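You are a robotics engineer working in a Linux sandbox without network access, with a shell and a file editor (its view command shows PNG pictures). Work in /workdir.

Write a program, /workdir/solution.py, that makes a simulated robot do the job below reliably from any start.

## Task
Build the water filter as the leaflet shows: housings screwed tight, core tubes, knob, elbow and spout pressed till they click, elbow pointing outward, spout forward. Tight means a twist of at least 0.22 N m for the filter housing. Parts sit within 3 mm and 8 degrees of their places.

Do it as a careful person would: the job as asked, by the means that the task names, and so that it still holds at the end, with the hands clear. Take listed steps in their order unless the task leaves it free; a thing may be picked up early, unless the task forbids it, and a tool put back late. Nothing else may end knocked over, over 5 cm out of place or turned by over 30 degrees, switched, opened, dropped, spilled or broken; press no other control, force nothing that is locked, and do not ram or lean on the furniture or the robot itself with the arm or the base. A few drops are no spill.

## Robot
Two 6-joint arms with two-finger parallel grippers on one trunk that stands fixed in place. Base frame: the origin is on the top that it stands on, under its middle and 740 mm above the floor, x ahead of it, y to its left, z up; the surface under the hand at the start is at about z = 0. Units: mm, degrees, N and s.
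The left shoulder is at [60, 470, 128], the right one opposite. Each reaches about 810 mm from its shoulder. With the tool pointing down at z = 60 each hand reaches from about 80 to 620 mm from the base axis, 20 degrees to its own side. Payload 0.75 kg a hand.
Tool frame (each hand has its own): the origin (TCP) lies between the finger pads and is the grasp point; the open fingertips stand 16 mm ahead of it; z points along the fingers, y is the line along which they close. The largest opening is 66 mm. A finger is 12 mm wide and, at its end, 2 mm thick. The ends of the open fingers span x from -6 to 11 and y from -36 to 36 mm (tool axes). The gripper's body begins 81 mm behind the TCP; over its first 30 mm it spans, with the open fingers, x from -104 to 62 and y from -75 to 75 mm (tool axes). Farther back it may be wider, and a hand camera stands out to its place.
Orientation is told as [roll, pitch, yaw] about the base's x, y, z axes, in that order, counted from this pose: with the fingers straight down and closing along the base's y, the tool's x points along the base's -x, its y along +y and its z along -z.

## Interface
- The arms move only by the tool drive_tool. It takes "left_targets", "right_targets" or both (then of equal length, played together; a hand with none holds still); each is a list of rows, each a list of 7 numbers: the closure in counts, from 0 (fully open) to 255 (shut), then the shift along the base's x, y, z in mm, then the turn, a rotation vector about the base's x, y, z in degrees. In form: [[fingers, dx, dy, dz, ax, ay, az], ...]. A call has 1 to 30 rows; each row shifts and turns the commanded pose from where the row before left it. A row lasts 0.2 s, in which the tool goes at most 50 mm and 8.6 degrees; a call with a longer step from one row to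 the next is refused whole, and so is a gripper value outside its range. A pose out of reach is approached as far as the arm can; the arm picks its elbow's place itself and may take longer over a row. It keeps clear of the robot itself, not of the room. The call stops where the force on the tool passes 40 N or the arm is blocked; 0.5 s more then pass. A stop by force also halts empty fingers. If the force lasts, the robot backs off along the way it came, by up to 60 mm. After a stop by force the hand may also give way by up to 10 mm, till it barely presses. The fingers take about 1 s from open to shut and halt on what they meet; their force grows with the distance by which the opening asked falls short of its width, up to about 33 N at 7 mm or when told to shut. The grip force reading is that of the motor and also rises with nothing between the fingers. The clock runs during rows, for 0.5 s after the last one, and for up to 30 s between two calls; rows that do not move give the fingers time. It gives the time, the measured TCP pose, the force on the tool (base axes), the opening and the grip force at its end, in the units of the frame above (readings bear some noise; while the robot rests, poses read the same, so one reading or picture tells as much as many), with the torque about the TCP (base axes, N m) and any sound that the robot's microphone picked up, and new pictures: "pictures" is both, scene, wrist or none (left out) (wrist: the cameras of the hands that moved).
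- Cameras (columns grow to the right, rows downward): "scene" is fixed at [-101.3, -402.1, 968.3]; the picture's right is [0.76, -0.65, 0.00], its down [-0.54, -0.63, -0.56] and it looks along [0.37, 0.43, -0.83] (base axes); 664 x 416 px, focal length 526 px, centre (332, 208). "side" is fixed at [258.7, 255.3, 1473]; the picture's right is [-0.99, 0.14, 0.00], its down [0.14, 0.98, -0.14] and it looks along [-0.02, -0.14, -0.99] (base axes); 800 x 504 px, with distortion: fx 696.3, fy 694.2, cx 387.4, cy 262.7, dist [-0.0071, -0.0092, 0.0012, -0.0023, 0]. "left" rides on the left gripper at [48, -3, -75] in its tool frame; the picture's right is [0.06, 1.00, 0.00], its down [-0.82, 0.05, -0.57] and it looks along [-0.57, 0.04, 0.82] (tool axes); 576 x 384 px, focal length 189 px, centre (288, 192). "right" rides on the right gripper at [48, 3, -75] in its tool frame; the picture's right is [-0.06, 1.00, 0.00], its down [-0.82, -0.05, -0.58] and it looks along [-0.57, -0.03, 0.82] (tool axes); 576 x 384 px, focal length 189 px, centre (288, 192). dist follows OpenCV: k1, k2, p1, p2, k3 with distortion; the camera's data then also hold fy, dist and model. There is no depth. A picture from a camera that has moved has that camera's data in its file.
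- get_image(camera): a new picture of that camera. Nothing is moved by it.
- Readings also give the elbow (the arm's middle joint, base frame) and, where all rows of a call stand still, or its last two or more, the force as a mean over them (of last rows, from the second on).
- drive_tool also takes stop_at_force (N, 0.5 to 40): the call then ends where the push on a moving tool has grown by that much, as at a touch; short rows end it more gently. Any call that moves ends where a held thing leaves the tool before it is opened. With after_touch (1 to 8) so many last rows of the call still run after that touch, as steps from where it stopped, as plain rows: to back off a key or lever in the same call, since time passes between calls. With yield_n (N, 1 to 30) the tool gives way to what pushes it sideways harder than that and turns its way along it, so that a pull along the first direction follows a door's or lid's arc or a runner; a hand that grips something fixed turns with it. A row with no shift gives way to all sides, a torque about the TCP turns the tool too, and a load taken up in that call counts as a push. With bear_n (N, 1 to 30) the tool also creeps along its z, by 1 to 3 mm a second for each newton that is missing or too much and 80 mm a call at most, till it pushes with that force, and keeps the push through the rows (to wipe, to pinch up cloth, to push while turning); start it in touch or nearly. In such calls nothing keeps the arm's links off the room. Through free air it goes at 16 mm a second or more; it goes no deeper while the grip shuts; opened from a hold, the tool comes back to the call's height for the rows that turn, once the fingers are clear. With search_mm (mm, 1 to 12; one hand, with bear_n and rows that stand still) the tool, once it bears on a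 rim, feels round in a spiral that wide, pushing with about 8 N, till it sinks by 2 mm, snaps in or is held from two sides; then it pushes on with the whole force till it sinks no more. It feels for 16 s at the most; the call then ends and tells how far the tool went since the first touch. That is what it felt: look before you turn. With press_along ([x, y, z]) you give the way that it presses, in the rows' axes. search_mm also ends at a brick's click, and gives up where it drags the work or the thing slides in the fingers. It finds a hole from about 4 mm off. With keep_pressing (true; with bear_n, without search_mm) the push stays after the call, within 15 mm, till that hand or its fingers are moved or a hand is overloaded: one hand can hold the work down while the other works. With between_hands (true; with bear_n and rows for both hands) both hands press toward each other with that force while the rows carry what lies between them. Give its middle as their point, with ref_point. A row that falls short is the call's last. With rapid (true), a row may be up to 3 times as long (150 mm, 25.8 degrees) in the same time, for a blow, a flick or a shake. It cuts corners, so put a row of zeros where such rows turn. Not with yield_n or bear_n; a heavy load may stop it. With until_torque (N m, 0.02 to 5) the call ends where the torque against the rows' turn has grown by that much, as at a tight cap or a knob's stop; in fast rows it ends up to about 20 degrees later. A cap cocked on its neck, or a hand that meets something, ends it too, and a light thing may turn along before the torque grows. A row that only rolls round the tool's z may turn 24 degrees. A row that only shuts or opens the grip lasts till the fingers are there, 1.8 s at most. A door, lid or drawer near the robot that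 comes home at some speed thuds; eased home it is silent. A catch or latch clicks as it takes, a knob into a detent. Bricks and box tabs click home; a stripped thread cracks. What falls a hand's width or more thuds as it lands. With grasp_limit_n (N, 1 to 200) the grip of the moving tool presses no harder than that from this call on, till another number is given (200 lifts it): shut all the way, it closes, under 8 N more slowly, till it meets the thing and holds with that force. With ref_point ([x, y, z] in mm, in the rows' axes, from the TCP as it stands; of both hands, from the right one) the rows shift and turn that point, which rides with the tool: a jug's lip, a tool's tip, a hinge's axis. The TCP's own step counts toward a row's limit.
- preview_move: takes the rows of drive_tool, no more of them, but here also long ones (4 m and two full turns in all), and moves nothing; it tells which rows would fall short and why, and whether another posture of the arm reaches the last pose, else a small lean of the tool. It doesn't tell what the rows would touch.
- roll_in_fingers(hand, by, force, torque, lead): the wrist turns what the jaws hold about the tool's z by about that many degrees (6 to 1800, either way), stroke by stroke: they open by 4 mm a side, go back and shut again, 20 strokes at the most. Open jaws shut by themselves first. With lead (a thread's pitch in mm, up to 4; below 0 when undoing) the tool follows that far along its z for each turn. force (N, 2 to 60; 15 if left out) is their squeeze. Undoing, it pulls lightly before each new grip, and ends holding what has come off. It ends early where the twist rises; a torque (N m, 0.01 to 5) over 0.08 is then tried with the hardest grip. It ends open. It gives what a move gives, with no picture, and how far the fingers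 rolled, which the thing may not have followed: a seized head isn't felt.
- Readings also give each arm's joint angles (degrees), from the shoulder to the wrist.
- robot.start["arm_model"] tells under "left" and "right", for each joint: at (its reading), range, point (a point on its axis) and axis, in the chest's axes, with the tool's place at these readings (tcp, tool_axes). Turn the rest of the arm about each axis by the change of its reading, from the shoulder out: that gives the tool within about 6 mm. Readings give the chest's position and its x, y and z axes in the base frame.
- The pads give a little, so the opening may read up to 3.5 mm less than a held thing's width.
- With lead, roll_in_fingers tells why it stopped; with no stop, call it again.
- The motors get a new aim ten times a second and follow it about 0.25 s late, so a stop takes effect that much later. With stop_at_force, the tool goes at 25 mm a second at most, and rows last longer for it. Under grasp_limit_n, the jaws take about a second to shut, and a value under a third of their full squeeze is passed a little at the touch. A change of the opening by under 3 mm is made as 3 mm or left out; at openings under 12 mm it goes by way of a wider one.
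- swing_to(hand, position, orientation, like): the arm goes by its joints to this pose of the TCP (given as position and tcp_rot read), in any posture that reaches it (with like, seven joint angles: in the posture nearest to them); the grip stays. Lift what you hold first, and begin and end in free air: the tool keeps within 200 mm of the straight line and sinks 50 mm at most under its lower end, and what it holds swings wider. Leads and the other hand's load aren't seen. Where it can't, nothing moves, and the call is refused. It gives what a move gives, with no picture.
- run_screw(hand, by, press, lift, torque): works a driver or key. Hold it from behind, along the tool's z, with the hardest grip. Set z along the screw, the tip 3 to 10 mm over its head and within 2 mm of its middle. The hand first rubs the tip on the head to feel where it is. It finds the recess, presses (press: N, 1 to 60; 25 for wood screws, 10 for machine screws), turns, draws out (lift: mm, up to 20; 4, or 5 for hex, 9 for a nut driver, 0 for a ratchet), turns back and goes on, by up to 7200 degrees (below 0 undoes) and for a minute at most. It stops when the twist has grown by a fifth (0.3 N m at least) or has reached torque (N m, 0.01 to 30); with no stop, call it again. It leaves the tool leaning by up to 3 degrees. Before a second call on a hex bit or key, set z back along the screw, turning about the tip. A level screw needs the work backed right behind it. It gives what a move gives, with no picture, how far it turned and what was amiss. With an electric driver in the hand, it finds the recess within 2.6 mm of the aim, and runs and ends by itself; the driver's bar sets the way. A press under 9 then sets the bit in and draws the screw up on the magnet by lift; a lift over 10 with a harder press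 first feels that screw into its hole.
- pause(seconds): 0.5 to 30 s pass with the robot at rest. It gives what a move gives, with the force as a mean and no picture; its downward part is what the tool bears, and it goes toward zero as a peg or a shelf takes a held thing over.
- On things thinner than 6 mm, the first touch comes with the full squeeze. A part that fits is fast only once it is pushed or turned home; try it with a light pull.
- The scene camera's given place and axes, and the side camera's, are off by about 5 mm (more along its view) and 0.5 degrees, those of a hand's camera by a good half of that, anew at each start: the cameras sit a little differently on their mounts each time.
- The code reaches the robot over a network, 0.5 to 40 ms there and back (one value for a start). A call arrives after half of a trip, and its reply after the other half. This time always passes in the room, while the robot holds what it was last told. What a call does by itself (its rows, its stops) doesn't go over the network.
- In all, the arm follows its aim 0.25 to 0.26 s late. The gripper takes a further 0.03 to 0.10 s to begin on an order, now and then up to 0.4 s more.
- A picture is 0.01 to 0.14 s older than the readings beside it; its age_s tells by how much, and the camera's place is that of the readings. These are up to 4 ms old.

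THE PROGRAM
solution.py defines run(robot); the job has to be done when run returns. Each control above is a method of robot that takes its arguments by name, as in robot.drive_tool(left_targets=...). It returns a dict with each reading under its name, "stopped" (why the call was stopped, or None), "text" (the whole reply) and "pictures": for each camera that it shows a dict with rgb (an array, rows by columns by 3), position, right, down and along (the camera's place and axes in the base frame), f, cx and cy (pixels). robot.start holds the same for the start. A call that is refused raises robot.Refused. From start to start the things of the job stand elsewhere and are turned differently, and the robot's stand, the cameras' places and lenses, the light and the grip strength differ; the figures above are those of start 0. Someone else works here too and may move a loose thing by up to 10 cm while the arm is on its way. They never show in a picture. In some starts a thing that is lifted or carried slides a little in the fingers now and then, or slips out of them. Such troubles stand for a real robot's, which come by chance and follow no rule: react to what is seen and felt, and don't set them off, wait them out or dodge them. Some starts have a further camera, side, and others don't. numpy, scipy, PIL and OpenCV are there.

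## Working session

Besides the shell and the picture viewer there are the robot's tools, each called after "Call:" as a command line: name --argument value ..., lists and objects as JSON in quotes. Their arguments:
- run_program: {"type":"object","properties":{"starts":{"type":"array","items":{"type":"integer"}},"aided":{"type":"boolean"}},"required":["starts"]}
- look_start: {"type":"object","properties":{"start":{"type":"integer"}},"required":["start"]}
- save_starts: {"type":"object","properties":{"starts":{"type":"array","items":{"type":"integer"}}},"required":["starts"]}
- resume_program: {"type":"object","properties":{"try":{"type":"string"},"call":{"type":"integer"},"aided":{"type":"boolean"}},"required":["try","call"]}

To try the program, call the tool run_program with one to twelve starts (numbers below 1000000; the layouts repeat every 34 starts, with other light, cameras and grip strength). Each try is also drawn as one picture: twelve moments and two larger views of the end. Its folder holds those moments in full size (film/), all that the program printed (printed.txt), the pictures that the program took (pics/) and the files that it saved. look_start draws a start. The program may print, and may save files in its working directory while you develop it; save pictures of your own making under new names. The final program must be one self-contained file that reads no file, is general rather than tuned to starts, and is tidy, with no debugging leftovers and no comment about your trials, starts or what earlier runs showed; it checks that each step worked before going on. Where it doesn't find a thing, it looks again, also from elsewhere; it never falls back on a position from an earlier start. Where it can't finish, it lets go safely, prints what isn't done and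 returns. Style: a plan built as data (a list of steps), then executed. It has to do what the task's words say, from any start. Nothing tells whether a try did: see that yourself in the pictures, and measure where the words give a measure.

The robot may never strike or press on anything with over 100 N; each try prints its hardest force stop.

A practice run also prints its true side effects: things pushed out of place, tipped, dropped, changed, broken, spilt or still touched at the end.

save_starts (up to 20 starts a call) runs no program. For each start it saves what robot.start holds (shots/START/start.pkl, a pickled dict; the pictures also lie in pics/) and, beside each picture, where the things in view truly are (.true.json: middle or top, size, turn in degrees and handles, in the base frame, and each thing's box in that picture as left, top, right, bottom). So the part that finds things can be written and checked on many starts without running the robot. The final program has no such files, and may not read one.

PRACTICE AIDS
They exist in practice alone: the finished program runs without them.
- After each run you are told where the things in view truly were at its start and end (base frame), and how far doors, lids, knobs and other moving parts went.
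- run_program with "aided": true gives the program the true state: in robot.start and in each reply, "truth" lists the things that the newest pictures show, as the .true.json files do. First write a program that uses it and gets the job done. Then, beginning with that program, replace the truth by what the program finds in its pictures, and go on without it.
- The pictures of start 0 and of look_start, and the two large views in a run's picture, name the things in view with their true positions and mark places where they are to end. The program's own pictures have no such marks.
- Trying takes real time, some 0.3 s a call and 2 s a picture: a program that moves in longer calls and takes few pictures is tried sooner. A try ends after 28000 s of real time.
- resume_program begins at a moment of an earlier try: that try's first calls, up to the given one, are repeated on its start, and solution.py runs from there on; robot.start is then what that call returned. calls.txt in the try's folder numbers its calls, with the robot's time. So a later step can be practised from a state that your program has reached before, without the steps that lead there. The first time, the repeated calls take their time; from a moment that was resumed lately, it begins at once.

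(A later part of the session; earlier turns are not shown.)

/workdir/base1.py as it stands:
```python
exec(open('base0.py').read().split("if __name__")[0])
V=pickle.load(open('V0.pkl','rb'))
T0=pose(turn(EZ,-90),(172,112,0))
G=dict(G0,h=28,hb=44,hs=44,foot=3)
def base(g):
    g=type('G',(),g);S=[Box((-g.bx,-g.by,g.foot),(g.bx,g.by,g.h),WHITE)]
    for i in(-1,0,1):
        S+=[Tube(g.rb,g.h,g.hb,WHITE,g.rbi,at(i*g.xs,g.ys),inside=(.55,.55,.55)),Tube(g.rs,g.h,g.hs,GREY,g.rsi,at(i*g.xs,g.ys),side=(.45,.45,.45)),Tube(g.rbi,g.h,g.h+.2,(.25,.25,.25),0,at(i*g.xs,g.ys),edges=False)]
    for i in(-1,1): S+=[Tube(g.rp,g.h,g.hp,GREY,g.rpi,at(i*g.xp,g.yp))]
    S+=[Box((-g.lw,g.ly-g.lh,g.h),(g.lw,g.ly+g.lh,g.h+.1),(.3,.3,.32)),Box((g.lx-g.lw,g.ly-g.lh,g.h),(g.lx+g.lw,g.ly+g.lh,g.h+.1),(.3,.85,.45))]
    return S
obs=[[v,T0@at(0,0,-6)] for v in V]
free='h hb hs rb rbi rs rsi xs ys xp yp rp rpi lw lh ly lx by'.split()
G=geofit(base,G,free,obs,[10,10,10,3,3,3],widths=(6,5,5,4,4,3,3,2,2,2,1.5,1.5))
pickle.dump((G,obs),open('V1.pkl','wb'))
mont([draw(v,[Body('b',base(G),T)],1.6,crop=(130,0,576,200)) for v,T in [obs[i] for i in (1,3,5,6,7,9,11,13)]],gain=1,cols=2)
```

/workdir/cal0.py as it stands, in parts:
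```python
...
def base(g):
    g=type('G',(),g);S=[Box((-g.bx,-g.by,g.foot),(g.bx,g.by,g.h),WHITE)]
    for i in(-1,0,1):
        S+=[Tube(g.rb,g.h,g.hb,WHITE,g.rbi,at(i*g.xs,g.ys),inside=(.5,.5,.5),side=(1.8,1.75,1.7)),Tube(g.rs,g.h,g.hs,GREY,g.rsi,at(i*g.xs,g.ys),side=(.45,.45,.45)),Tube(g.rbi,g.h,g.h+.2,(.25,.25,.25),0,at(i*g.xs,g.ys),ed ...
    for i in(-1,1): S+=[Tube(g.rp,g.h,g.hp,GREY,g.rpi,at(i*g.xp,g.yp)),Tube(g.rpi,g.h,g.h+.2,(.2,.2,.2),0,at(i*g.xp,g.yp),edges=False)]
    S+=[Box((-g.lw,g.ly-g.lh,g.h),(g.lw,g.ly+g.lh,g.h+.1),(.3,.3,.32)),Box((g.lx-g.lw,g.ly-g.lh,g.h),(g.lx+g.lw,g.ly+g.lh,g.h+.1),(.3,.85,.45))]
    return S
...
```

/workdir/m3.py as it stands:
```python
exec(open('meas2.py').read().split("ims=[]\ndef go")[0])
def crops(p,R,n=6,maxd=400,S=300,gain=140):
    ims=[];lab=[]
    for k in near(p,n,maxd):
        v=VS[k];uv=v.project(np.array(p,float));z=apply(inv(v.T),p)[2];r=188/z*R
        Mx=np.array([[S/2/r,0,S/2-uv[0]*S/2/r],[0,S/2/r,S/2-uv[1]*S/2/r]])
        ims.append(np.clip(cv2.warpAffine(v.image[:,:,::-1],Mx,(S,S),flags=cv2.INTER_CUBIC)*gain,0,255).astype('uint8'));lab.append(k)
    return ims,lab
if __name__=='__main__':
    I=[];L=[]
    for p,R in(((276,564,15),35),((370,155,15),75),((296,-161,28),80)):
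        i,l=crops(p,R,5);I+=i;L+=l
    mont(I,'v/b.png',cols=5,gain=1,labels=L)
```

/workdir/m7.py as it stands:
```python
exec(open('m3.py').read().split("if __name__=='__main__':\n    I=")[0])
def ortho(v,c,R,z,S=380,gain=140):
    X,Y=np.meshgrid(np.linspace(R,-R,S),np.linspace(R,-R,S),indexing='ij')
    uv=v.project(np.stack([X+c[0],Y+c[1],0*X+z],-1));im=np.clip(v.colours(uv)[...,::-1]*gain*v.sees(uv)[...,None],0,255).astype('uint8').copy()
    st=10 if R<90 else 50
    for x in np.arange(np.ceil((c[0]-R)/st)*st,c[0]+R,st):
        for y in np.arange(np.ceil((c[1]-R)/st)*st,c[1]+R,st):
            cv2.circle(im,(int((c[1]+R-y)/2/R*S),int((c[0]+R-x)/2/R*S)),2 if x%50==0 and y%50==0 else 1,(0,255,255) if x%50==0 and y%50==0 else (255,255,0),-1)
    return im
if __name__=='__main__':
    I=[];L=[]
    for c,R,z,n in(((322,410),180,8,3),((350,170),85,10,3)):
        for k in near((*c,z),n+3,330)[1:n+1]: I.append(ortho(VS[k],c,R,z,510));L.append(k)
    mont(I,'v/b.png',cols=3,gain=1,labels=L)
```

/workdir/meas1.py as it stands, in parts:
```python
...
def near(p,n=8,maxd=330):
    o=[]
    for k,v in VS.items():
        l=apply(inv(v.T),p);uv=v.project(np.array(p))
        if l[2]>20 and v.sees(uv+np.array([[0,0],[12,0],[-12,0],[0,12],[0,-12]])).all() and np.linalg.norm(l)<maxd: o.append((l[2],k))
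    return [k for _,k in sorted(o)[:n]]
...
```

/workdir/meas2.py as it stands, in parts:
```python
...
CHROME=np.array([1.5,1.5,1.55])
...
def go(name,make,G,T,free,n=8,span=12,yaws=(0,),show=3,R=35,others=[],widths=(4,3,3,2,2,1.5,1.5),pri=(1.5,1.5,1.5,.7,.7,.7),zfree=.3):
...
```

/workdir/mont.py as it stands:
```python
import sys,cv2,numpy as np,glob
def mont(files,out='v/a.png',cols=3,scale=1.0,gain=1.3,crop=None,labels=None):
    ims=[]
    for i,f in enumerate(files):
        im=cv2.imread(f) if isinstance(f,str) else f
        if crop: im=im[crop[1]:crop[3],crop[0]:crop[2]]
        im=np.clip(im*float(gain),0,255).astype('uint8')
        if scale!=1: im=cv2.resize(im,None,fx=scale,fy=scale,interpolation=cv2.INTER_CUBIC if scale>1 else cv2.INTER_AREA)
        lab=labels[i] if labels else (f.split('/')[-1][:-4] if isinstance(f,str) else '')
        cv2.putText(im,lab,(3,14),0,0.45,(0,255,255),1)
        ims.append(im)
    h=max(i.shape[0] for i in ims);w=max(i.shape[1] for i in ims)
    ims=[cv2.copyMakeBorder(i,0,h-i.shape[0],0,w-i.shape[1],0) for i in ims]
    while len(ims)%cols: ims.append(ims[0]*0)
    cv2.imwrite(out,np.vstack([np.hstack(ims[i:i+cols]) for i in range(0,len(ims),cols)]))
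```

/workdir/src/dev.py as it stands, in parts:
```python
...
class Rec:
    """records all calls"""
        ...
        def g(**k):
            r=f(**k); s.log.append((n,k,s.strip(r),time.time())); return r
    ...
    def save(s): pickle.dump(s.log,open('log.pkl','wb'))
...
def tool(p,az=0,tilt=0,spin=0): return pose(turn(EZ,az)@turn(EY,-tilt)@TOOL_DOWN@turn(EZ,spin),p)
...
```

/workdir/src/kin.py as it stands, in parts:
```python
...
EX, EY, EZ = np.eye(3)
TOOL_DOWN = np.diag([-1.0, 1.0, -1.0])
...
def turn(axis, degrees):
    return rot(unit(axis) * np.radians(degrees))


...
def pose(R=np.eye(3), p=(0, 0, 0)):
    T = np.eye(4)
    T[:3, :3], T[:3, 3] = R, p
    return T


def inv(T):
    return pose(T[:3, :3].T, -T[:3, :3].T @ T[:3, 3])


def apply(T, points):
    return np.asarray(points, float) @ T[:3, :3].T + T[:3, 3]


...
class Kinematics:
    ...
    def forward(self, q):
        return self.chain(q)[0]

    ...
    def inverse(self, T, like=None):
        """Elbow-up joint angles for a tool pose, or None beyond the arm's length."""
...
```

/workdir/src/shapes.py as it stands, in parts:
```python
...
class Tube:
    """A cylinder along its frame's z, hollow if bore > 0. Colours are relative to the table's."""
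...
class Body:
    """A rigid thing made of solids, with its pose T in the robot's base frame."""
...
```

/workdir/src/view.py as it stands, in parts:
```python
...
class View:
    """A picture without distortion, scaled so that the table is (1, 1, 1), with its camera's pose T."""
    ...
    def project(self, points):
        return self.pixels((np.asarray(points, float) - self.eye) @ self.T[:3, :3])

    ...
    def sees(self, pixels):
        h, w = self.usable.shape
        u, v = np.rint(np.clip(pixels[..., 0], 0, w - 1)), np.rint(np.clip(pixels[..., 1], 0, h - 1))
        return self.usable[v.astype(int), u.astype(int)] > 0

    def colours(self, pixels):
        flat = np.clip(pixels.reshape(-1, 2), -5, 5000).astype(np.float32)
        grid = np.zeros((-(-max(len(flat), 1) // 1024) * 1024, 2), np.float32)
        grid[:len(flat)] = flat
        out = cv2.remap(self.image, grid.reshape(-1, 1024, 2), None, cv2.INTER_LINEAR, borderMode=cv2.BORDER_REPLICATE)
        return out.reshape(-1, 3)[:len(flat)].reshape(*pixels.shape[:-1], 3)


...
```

View /workdir/v/a.png

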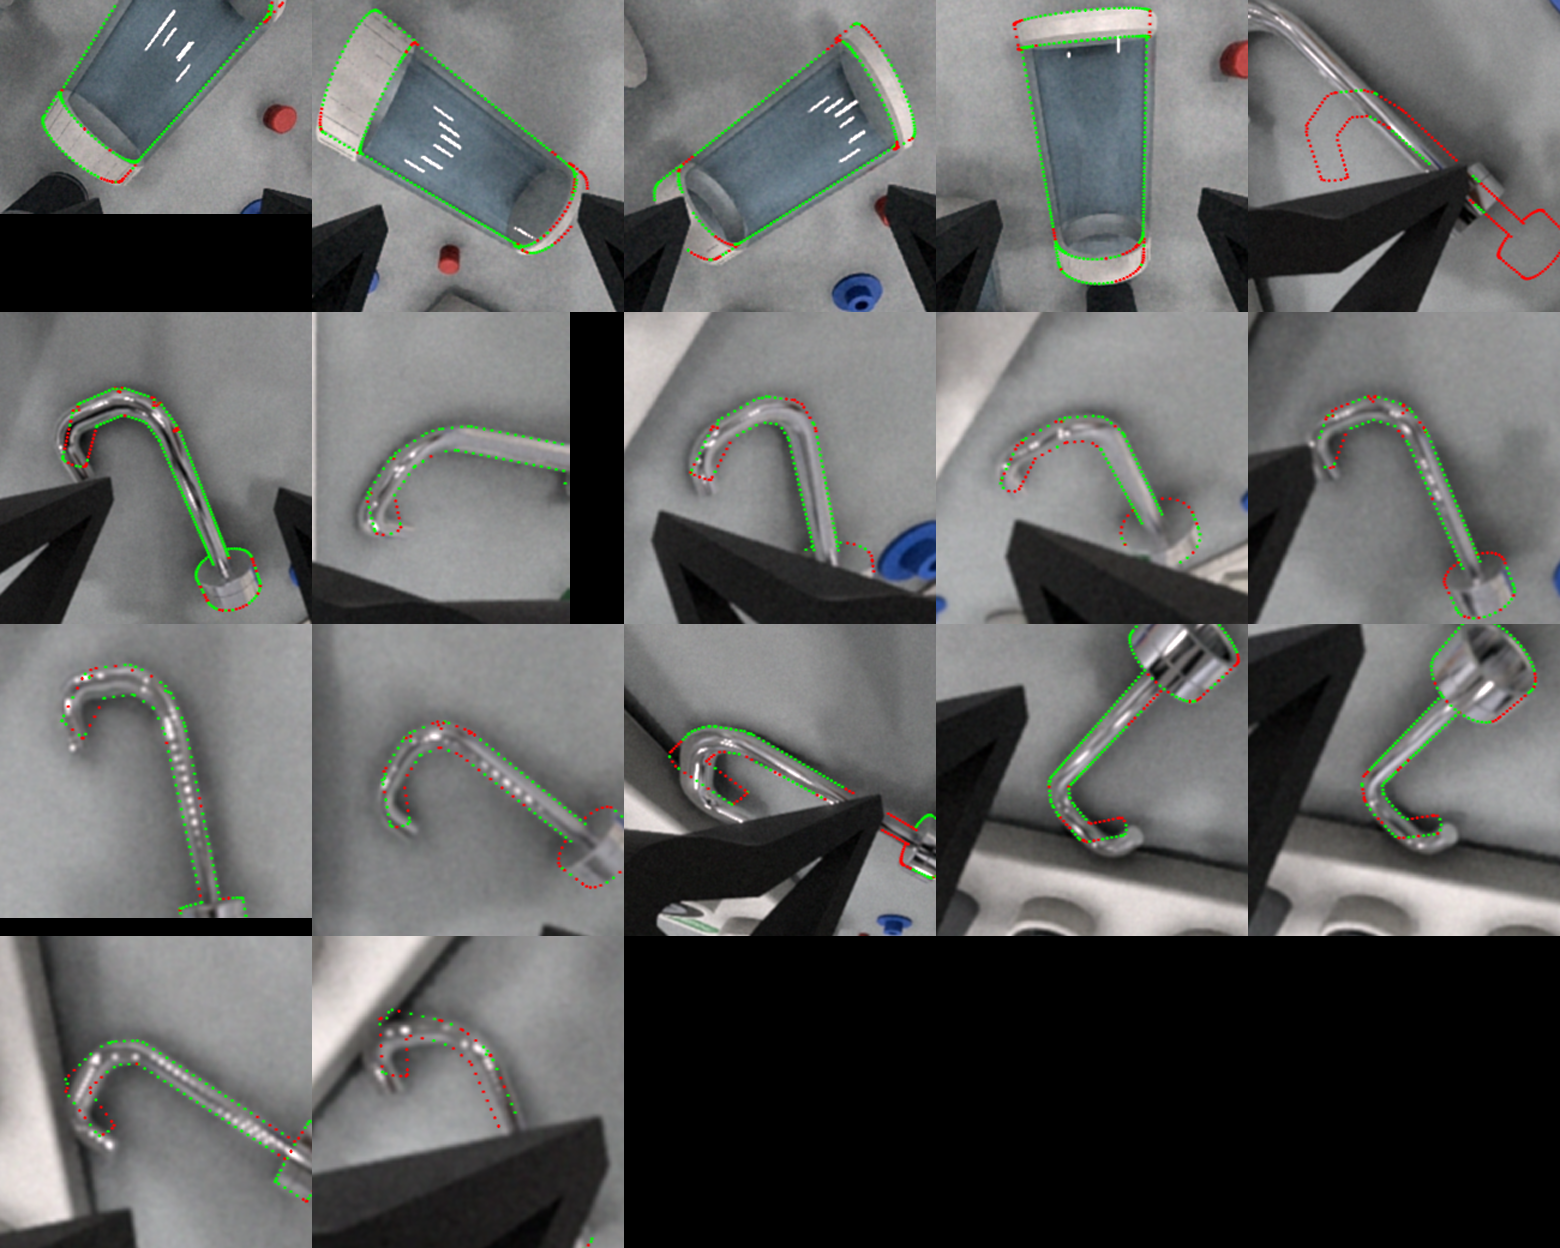

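```bash
cd /workdir; cat > m10.py <<'E'
exec(open('meas2.py').read().split("if __name__=='__main__':\n    W=")[0])
C=CHROME
def spout(g):
    P=[(0,0,g.h),(0,0,g.z1),(g.x2,0,g.z2),(g.x3,0,g.z3),(g.x4,0,g.z4),(g.x5,0,g.z5),(g.x6,0,g.z6)]
    S=[Tube(g.r,0,g.h,C,g.b)]+[rod(a,b,g.rs,C) for a,b in zip(P,P[1:])]
    return S
R0=np.c_[turn(EZ,152+90)@EX*-1,[0,0,0],turn(EZ,152)@EX];R0[:,0]=turn(EZ,152+90)@EX;R0[:,1]=np.cross(R0[:,2],R0[:,0]);R0=R0@turn(EY,0);R0=turn(R0[:,0],0)@R0;R0=turn(np.cross(EZ,R0[:,2]),6)@R0
ALL=dict(VS)
for grp,p in((lambda k:k<'007_020',(396,137,16.5)),(lambda k:k>='007_021',(356,154,16.5))):
  VS={k:v for k,v in ALL.items() if grp(k)}
  G,b=go('spout',spout,dict(r=17,h=18,b=0,rs=4.8,z1=98,x2=4,z2=110,x3=16,z3=119,x4=36,z4=119,x5=50,z5=109,x6=53,z6=96),pose(R0,p),'r h rs z1 x2 z2 x3 z3 x4 z4 x5 z5 x6 z6',span=6,yaws=(-4,-2,0,2,4),n=10,show=3,R=75,pri=(2,2,2,1,1,1),zfree=2,widths=(3,3,2,2,1.5))
  print(b.T)
VS=ALL
exec("def crops"+open('m3.py').read().split("def crops")[1].split("if __name__")[0])
B=pose(turn(EZ,-90),(172,112,0))
for p,R,n in(((-142,-39,35),25,4),((-85,18,40),35,4),((-142,18,50),25,4)):
    ims+=crops(apply(B,p),R,n,S=260)[0]
mont(ims,cols=6,gain=1,scale=1)
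E
python3 m10.py | grep -v colour
```

```text
rms 0.35 r=17.54(0.09) h=18.16(0.24) rs=4.90(0.02) z1=97.41(0.31) x2=3.11(0.12) z2=109.02(0.26) x3=13.65(0.13) z3=116.51(0.24) x4=35.56(0.16) z4=116.86(0.24) x5=50.18(0.42) z5=106.18(0.46) x6=52.19(0.21) z6=96.33(0.35)
rms 0.33 r=17.36(0.09) h=17.88(0.21) rs=4.89(0.02) z1=97.86(0.26) x2=3.50(0.12) z2=107.61(0.24) x3=13.18(0.12) z3=114.85(0.22) x4=35.83(0.18) z4=115.31(0.22) x5=49.07(0.37) z5=104.21(0.43) x6=52.13(0.19) z6=95.42(0.33)
spout [394.18 136.35  19.09] [ 54.99 -96.92 -87.18]
[[ -0.51  -0.09  -0.85 394.18]
 [ -0.86   0.05   0.51 136.35]
 [ -0.     0.99  -0.11  19.09]
 [  0.     0.     0.     1.  ]]
rms 0.37 r=16.32(0.07) h=18.09(0.11) rs=4.46(0.02) z1=99.58(0.32) x2=5.92(0.22) z2=110.07(0.33) x3=16.06(0.27) z3=117.01(0.30) x4=37.30(0.36) z4=119.01(0.30) x5=48.61(0.22) z5=109.68(0.31) x6=48.77(0.23) z6=97.50(0.30)
rms 0.38 r=16.18(0.07) h=18.23(0.11) rs=4.53(0.02) z1=100.22(0.32) x2=6.08(0.23) z2=110.33(0.35) x3=14.71(0.28) z3=116.69(0.32) x4=37.68(0.34) z4=120.64(0.32) x5=48.24(0.22) z5=108.91(0.31) x6=47.93(0.26) z6=98.10(0.31)
spout [356.5  153.65  17.05] [ 55.02 -96.98 -87.13]
[[ -0.51  -0.09  -0.85 356.5 ]
 [ -0.86   0.05   0.51 153.65]
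 [ -0.     0.99  -0.11  17.05]
 [  0.     0.     0.     1.  ]]
```

View /workdir/v/a.png

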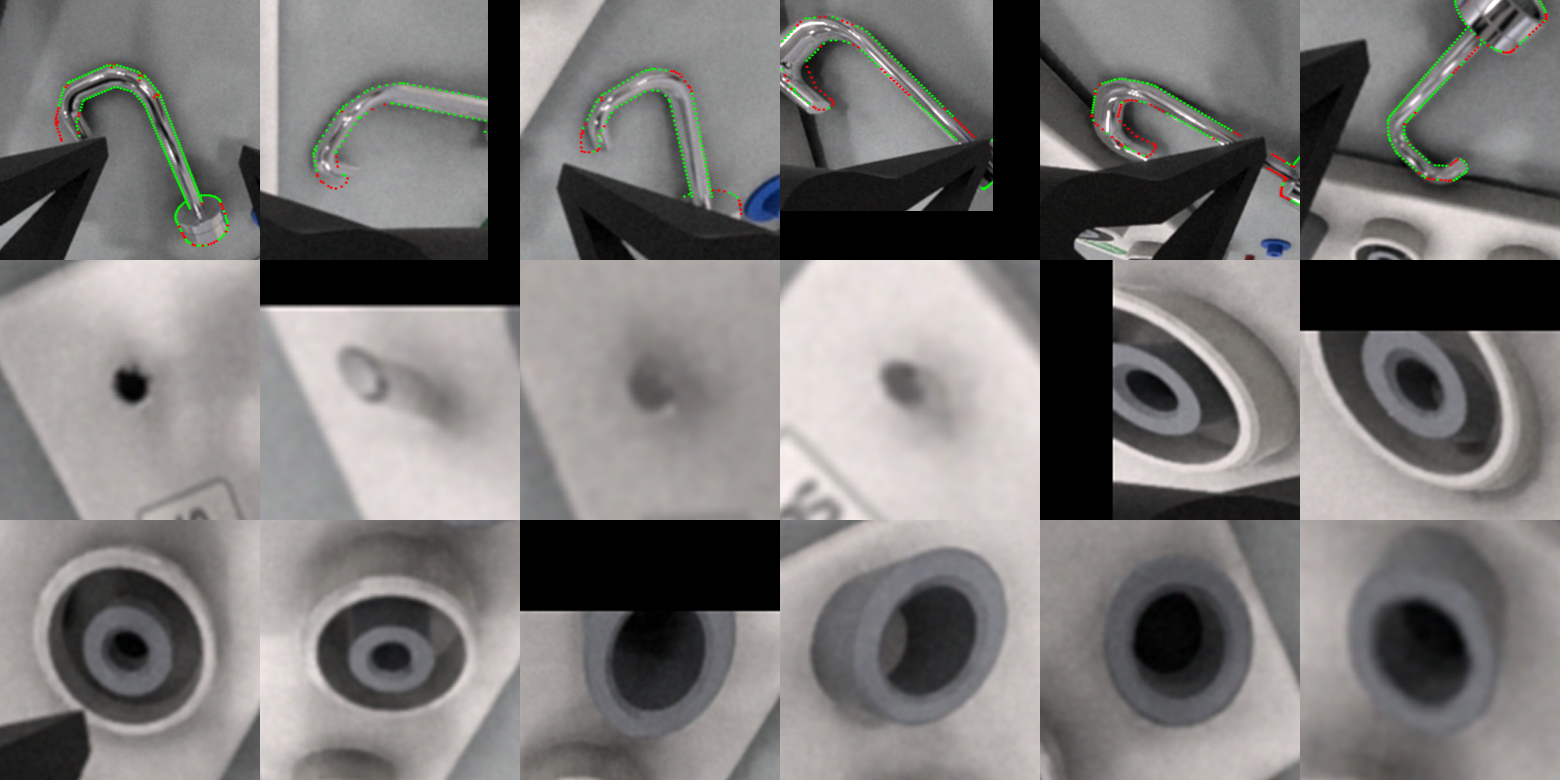

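```bash
cd /workdir; cat > m12.py <<'E'
exec(open('m7.py').read().split("if __name__=='__main__':\n    I=")[0]+"\n"+"def ortho"+open('m7.py').read().split("def ortho")[1].split("if __name__")[0])
G,_=pickle.load(open('V1.pkl','rb'));G.update(xs=85,bx=163.6);print({k:round(v,2) for k,v in G.items()})
exec("def base"+open('cal0.py').read().split("def base")[1].split("G.update")[0])
B=Body('b',base(G),pose(turn(EZ,-90),(172,112,0)))
I=[];L=[];A=[];bb=[]
for k in near(apply(B.T,(-142,-39,39)),18,260):
    v=VS[k];T,a,m=fit([v],B,[],[5,5,5,2,2,2]);v.T=inv(T)@v.T
    if a<.7*m: continue
    im=ortho(v,(-142,-39),12,39,260);cv2.line(im,(130,0),(130,260),(0,0,255));cv2.line(im,(0,130),(260,130),(0,0,255))
    d=v.eye-[-142,-39,39]
    I.append(im);L.append('%.2f %.2f'%(d[0]/d[2],d[1]/d[2]))
mont(I,'v/b.png',cols=6,gain=1,labels=L)
E
python3 m12.py
```

```text
{'h': np.float64(28.99), 'hb': np.float64(44.85), 'hs': np.float64(44.96), 'rb': np.float64(23.42), 'rbi': np.float64(19.57), 'rs': np.float64(11.2), 'rsi': np.float64(5.2), 'xs': 85, 'ys': np.float64(17.68), 'xp': np.float64(143.42), 'yp': np.float64(17.74), 'rp': np.float64(13.39), 'rpi': np.float64(8.3), 'hp': 58, 'lw': np.float64(31.72), 'lh': np.float64(10.92), 'ly': np.float64(-39.4), 'lx': np.float64(85.43), 'bx': 163.6, 'by': np.float64(61.14), 'px': 142, 'py': -40, 'pr': 3, 'ph': 34, 'foot': 3}
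```

View /workdir/v/b.png

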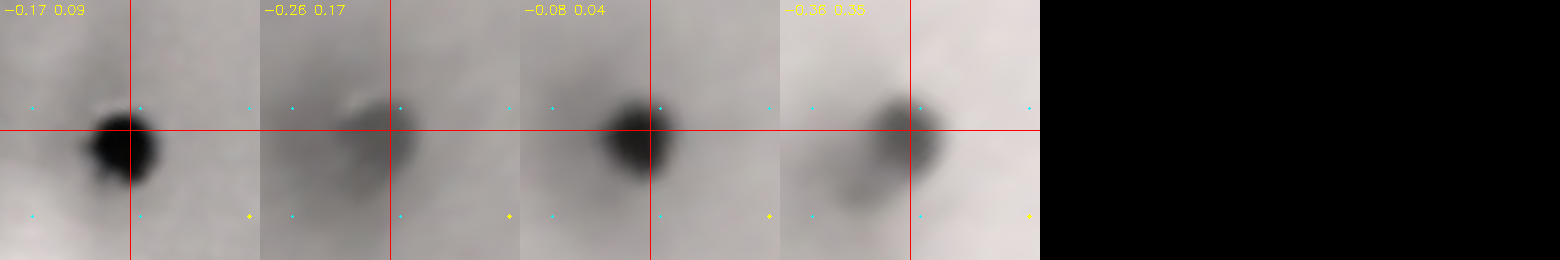

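```bash
cd /workdir; cat > m13.py <<'E'
import pickle,numpy as np
from mont import mont
I=[];L=[]
for s in(1,5,6,7,10,13,21,23,26,30,32,33):
    d=pickle.load(open(f'shots/{s}/start.pkl','rb'));im=d['pictures']['scene']['rgb'][:,:,::-1].astype(float);I.append((im*150/np.percentile(im,80)).clip(0,255).astype('uint8'));L.append(str(s))
mont(I,'v/b.png',cols=3,gain=1,labels=L,scale=.8)
E
python3 m13.py
```

```text
(no output)
```

View /workdir/v/b.png

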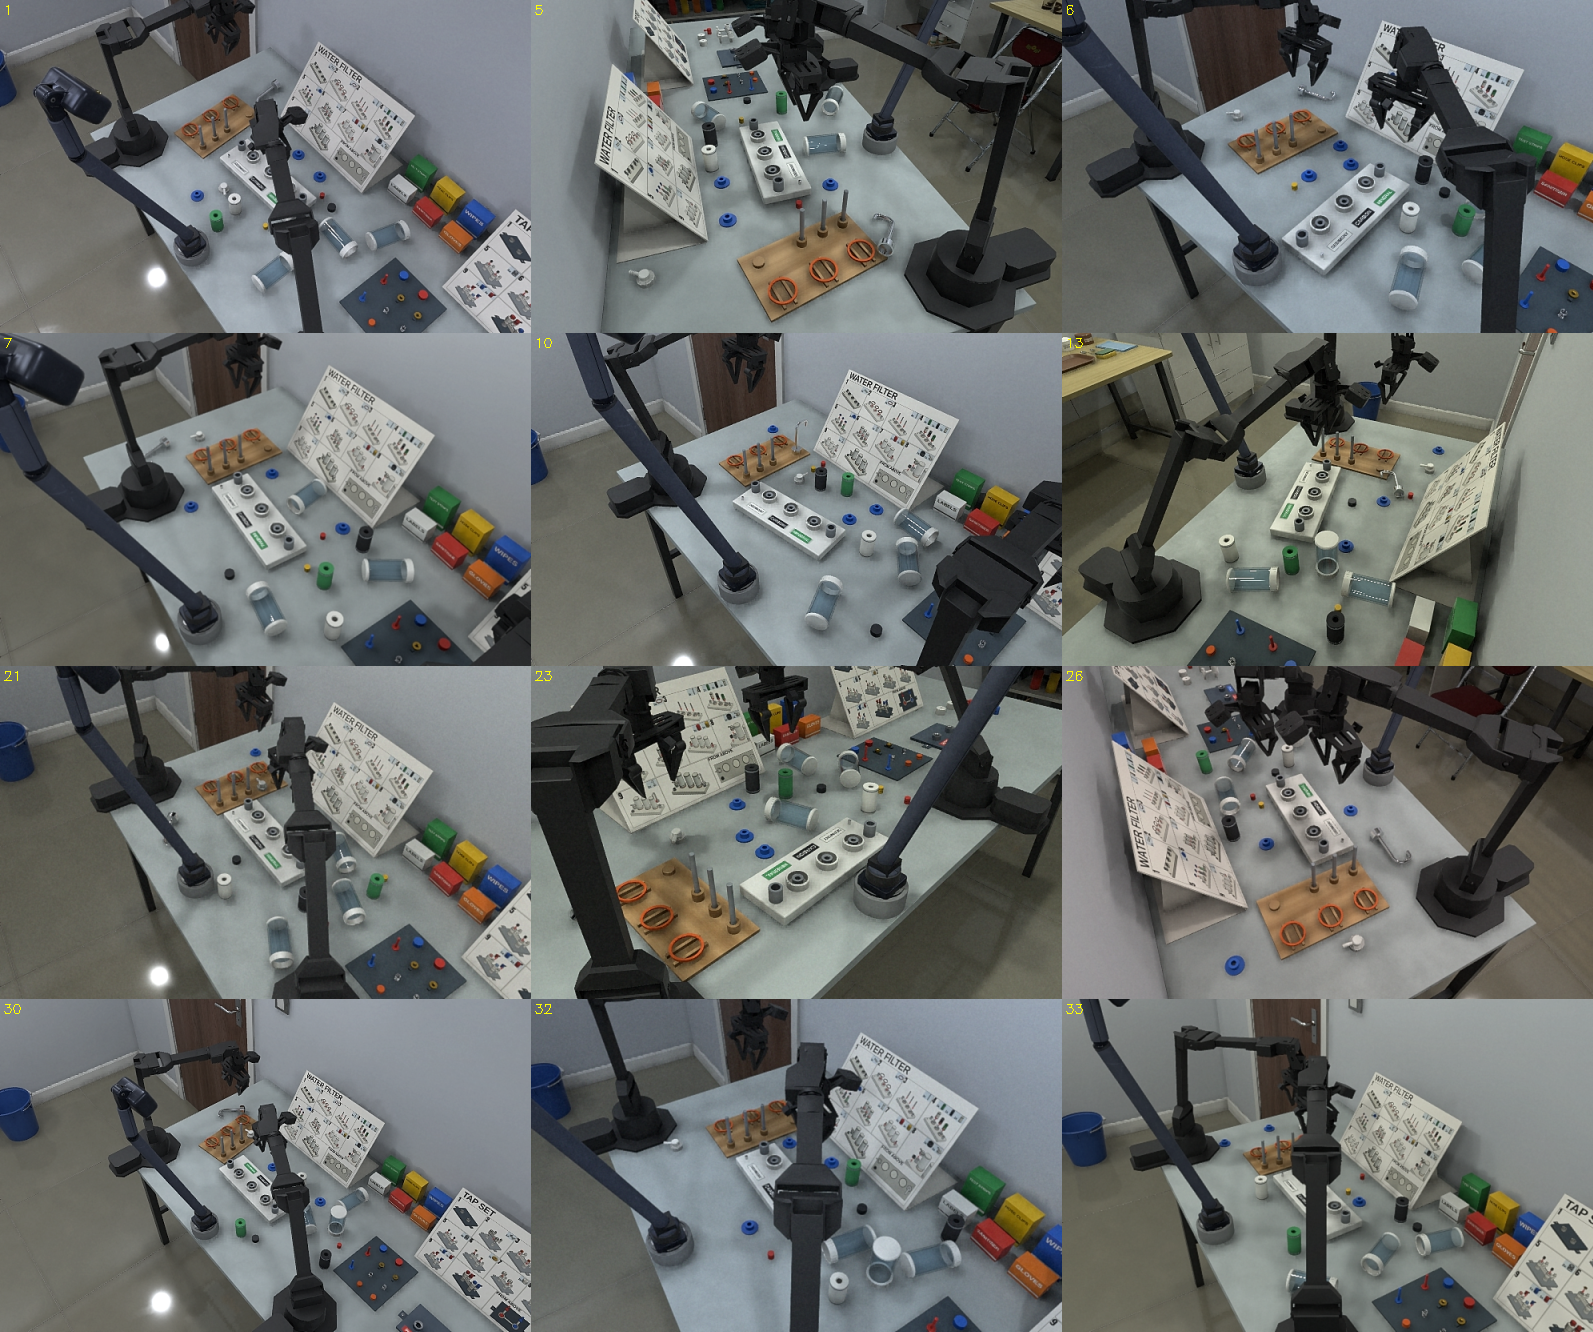

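```bash
cd /workdir; cat > m14.py <<'E'
exec(open('base0.py').read().split("if __name__")[0])
def big(v,z=0):
    X,Y=np.meshgrid(np.arange(800,-100,-2.),np.arange(760,-760,-2.),indexing='ij')
    uv=v.project(np.stack([X,Y,0*X+z],-1));return v.colours(uv),v.sees(uv)
A=[];I=[]
for s in range(34):
    d=pickle.load(open(f'shots/{s}/start.pkl','rb'));p=d['pictures']['side'];v=View(p,white=[np.percentile(p['rgb'],75)]*3)
    c,m=big(v);A.append(np.where(m[...,None],c,np.nan))
    if s<4: print(v.eye)
import warnings;warnings.simplefilter('ignore')
def fin(c):
    im=np.clip(np.nan_to_num(c)[...,::-1]*130,0,255).astype('uint8').copy()
    for x in range(0,800,100):
        for y in range(-700,800,100): cv2.circle(im,((760-y)//2,(800-x)//2),2,(0,255,255) if x and y else (0,0,255),-1)
    return im
mont([fin(np.nanmean(A,0)),fin(A[7]),fin(A[23]),fin(A[26])],'v/b.png',cols=2,gain=1)
E
python3 m14.py
```

```text
[ 258.7  255.3 1473. ]
[  93.3    7.2 1127.9]
[ 107.    23.9 1085.5]
[  74.8   33.6 1098.8]
```

View /workdir/v/b.png

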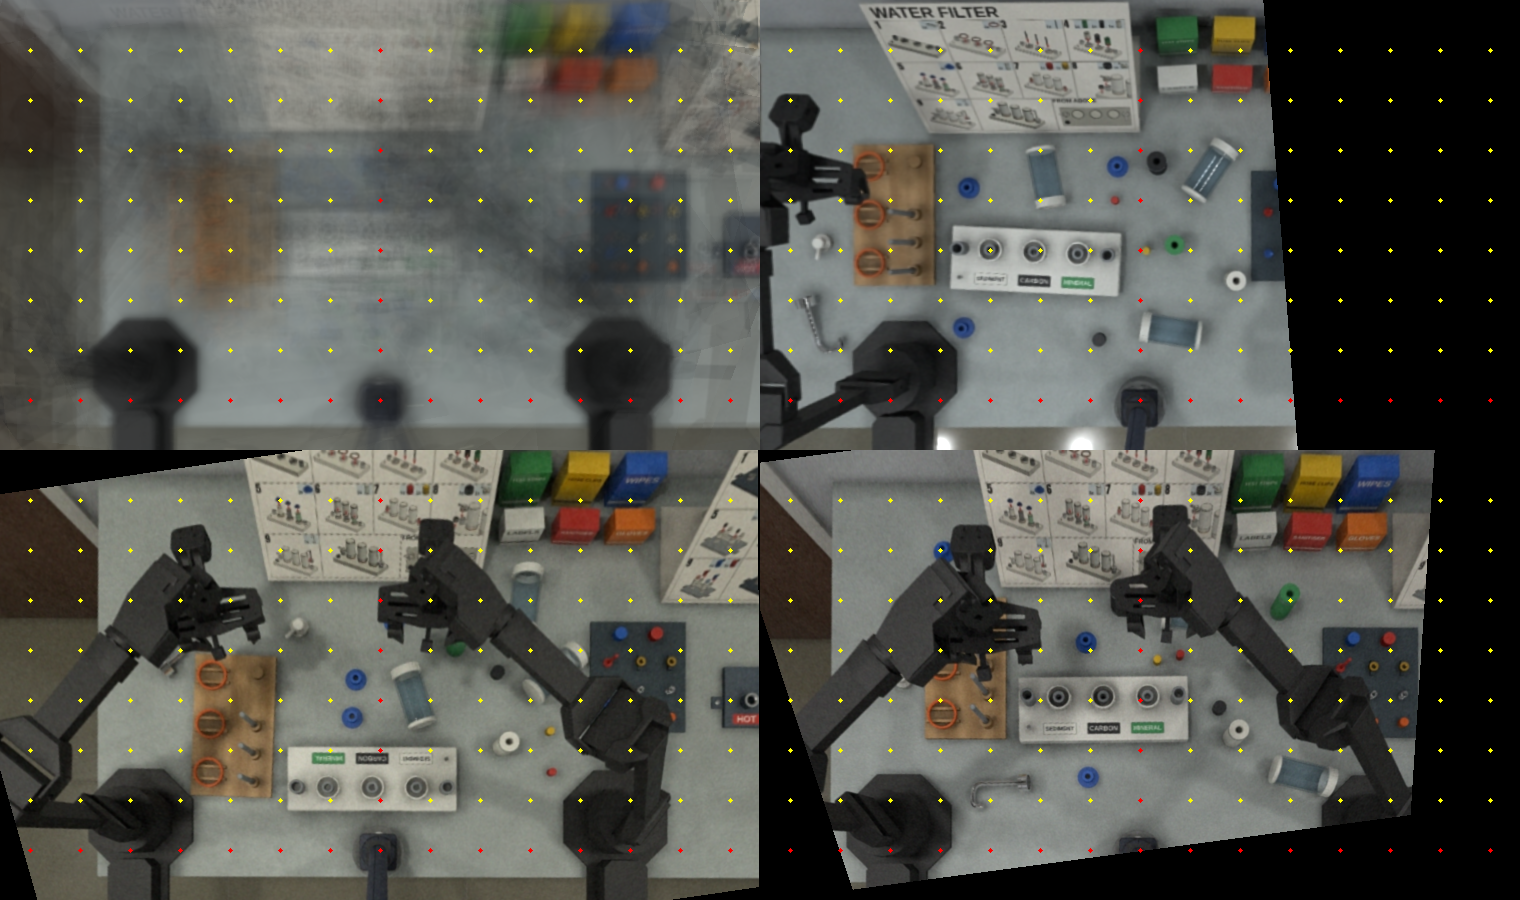

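```bash
cd /workdir; cat > e5.py <<'E'
def rpy(T): return [float(a) for a in Rotation.from_matrix(T[:3,:3]@TOOL_DOWN).as_euler('xyz',degrees=True)]
def run(robot):
    robot=Rec(robot); a=A(robot); rng=np.random.default_rng(1)
    try:
        for h,sg in(('left',1),('right',-1)):
            K=a.K[h]
            T=tool([380,sg*470,230],0,0)
            r=robot.swing_to(hand=h,position=[float(x) for x in T[:3,3]],orientation=rpy(T));a.T[h]=T;print(r['text'])
            r=robot.pause(seconds=1);print(r[h+'_position'],r[h+'_tcp_rot'])
            for p,az,tilt in(([380,sg*400,200],-sg*12,0),([280,sg*60,170],-sg*62,0),([330,-sg*60,200],-sg*63,35),([250,sg*330,180],-sg*35,0)):
                T=tool(p,az,tilt,25);a.go(h,T,hold=1);q0=K.inverse(T)
                for amp in(1,):
                    for k in(1,1.5,2,2.3,2.6,1,0,-1,-1.5,-2,-2.3,-2.6,0,2.6):
                        a.go(h,K.forward(q0+k*np.array([.3,1,.6,.5,.5,.5])*np.array([1,-1,1,1,1,1])))
            a.go(h,tool([380,sg*470,230],0,0))
    finally: robot.save()
E
cat src/kin.py src/dev.py e5.py > solution.py
```

```text
(no output)
```

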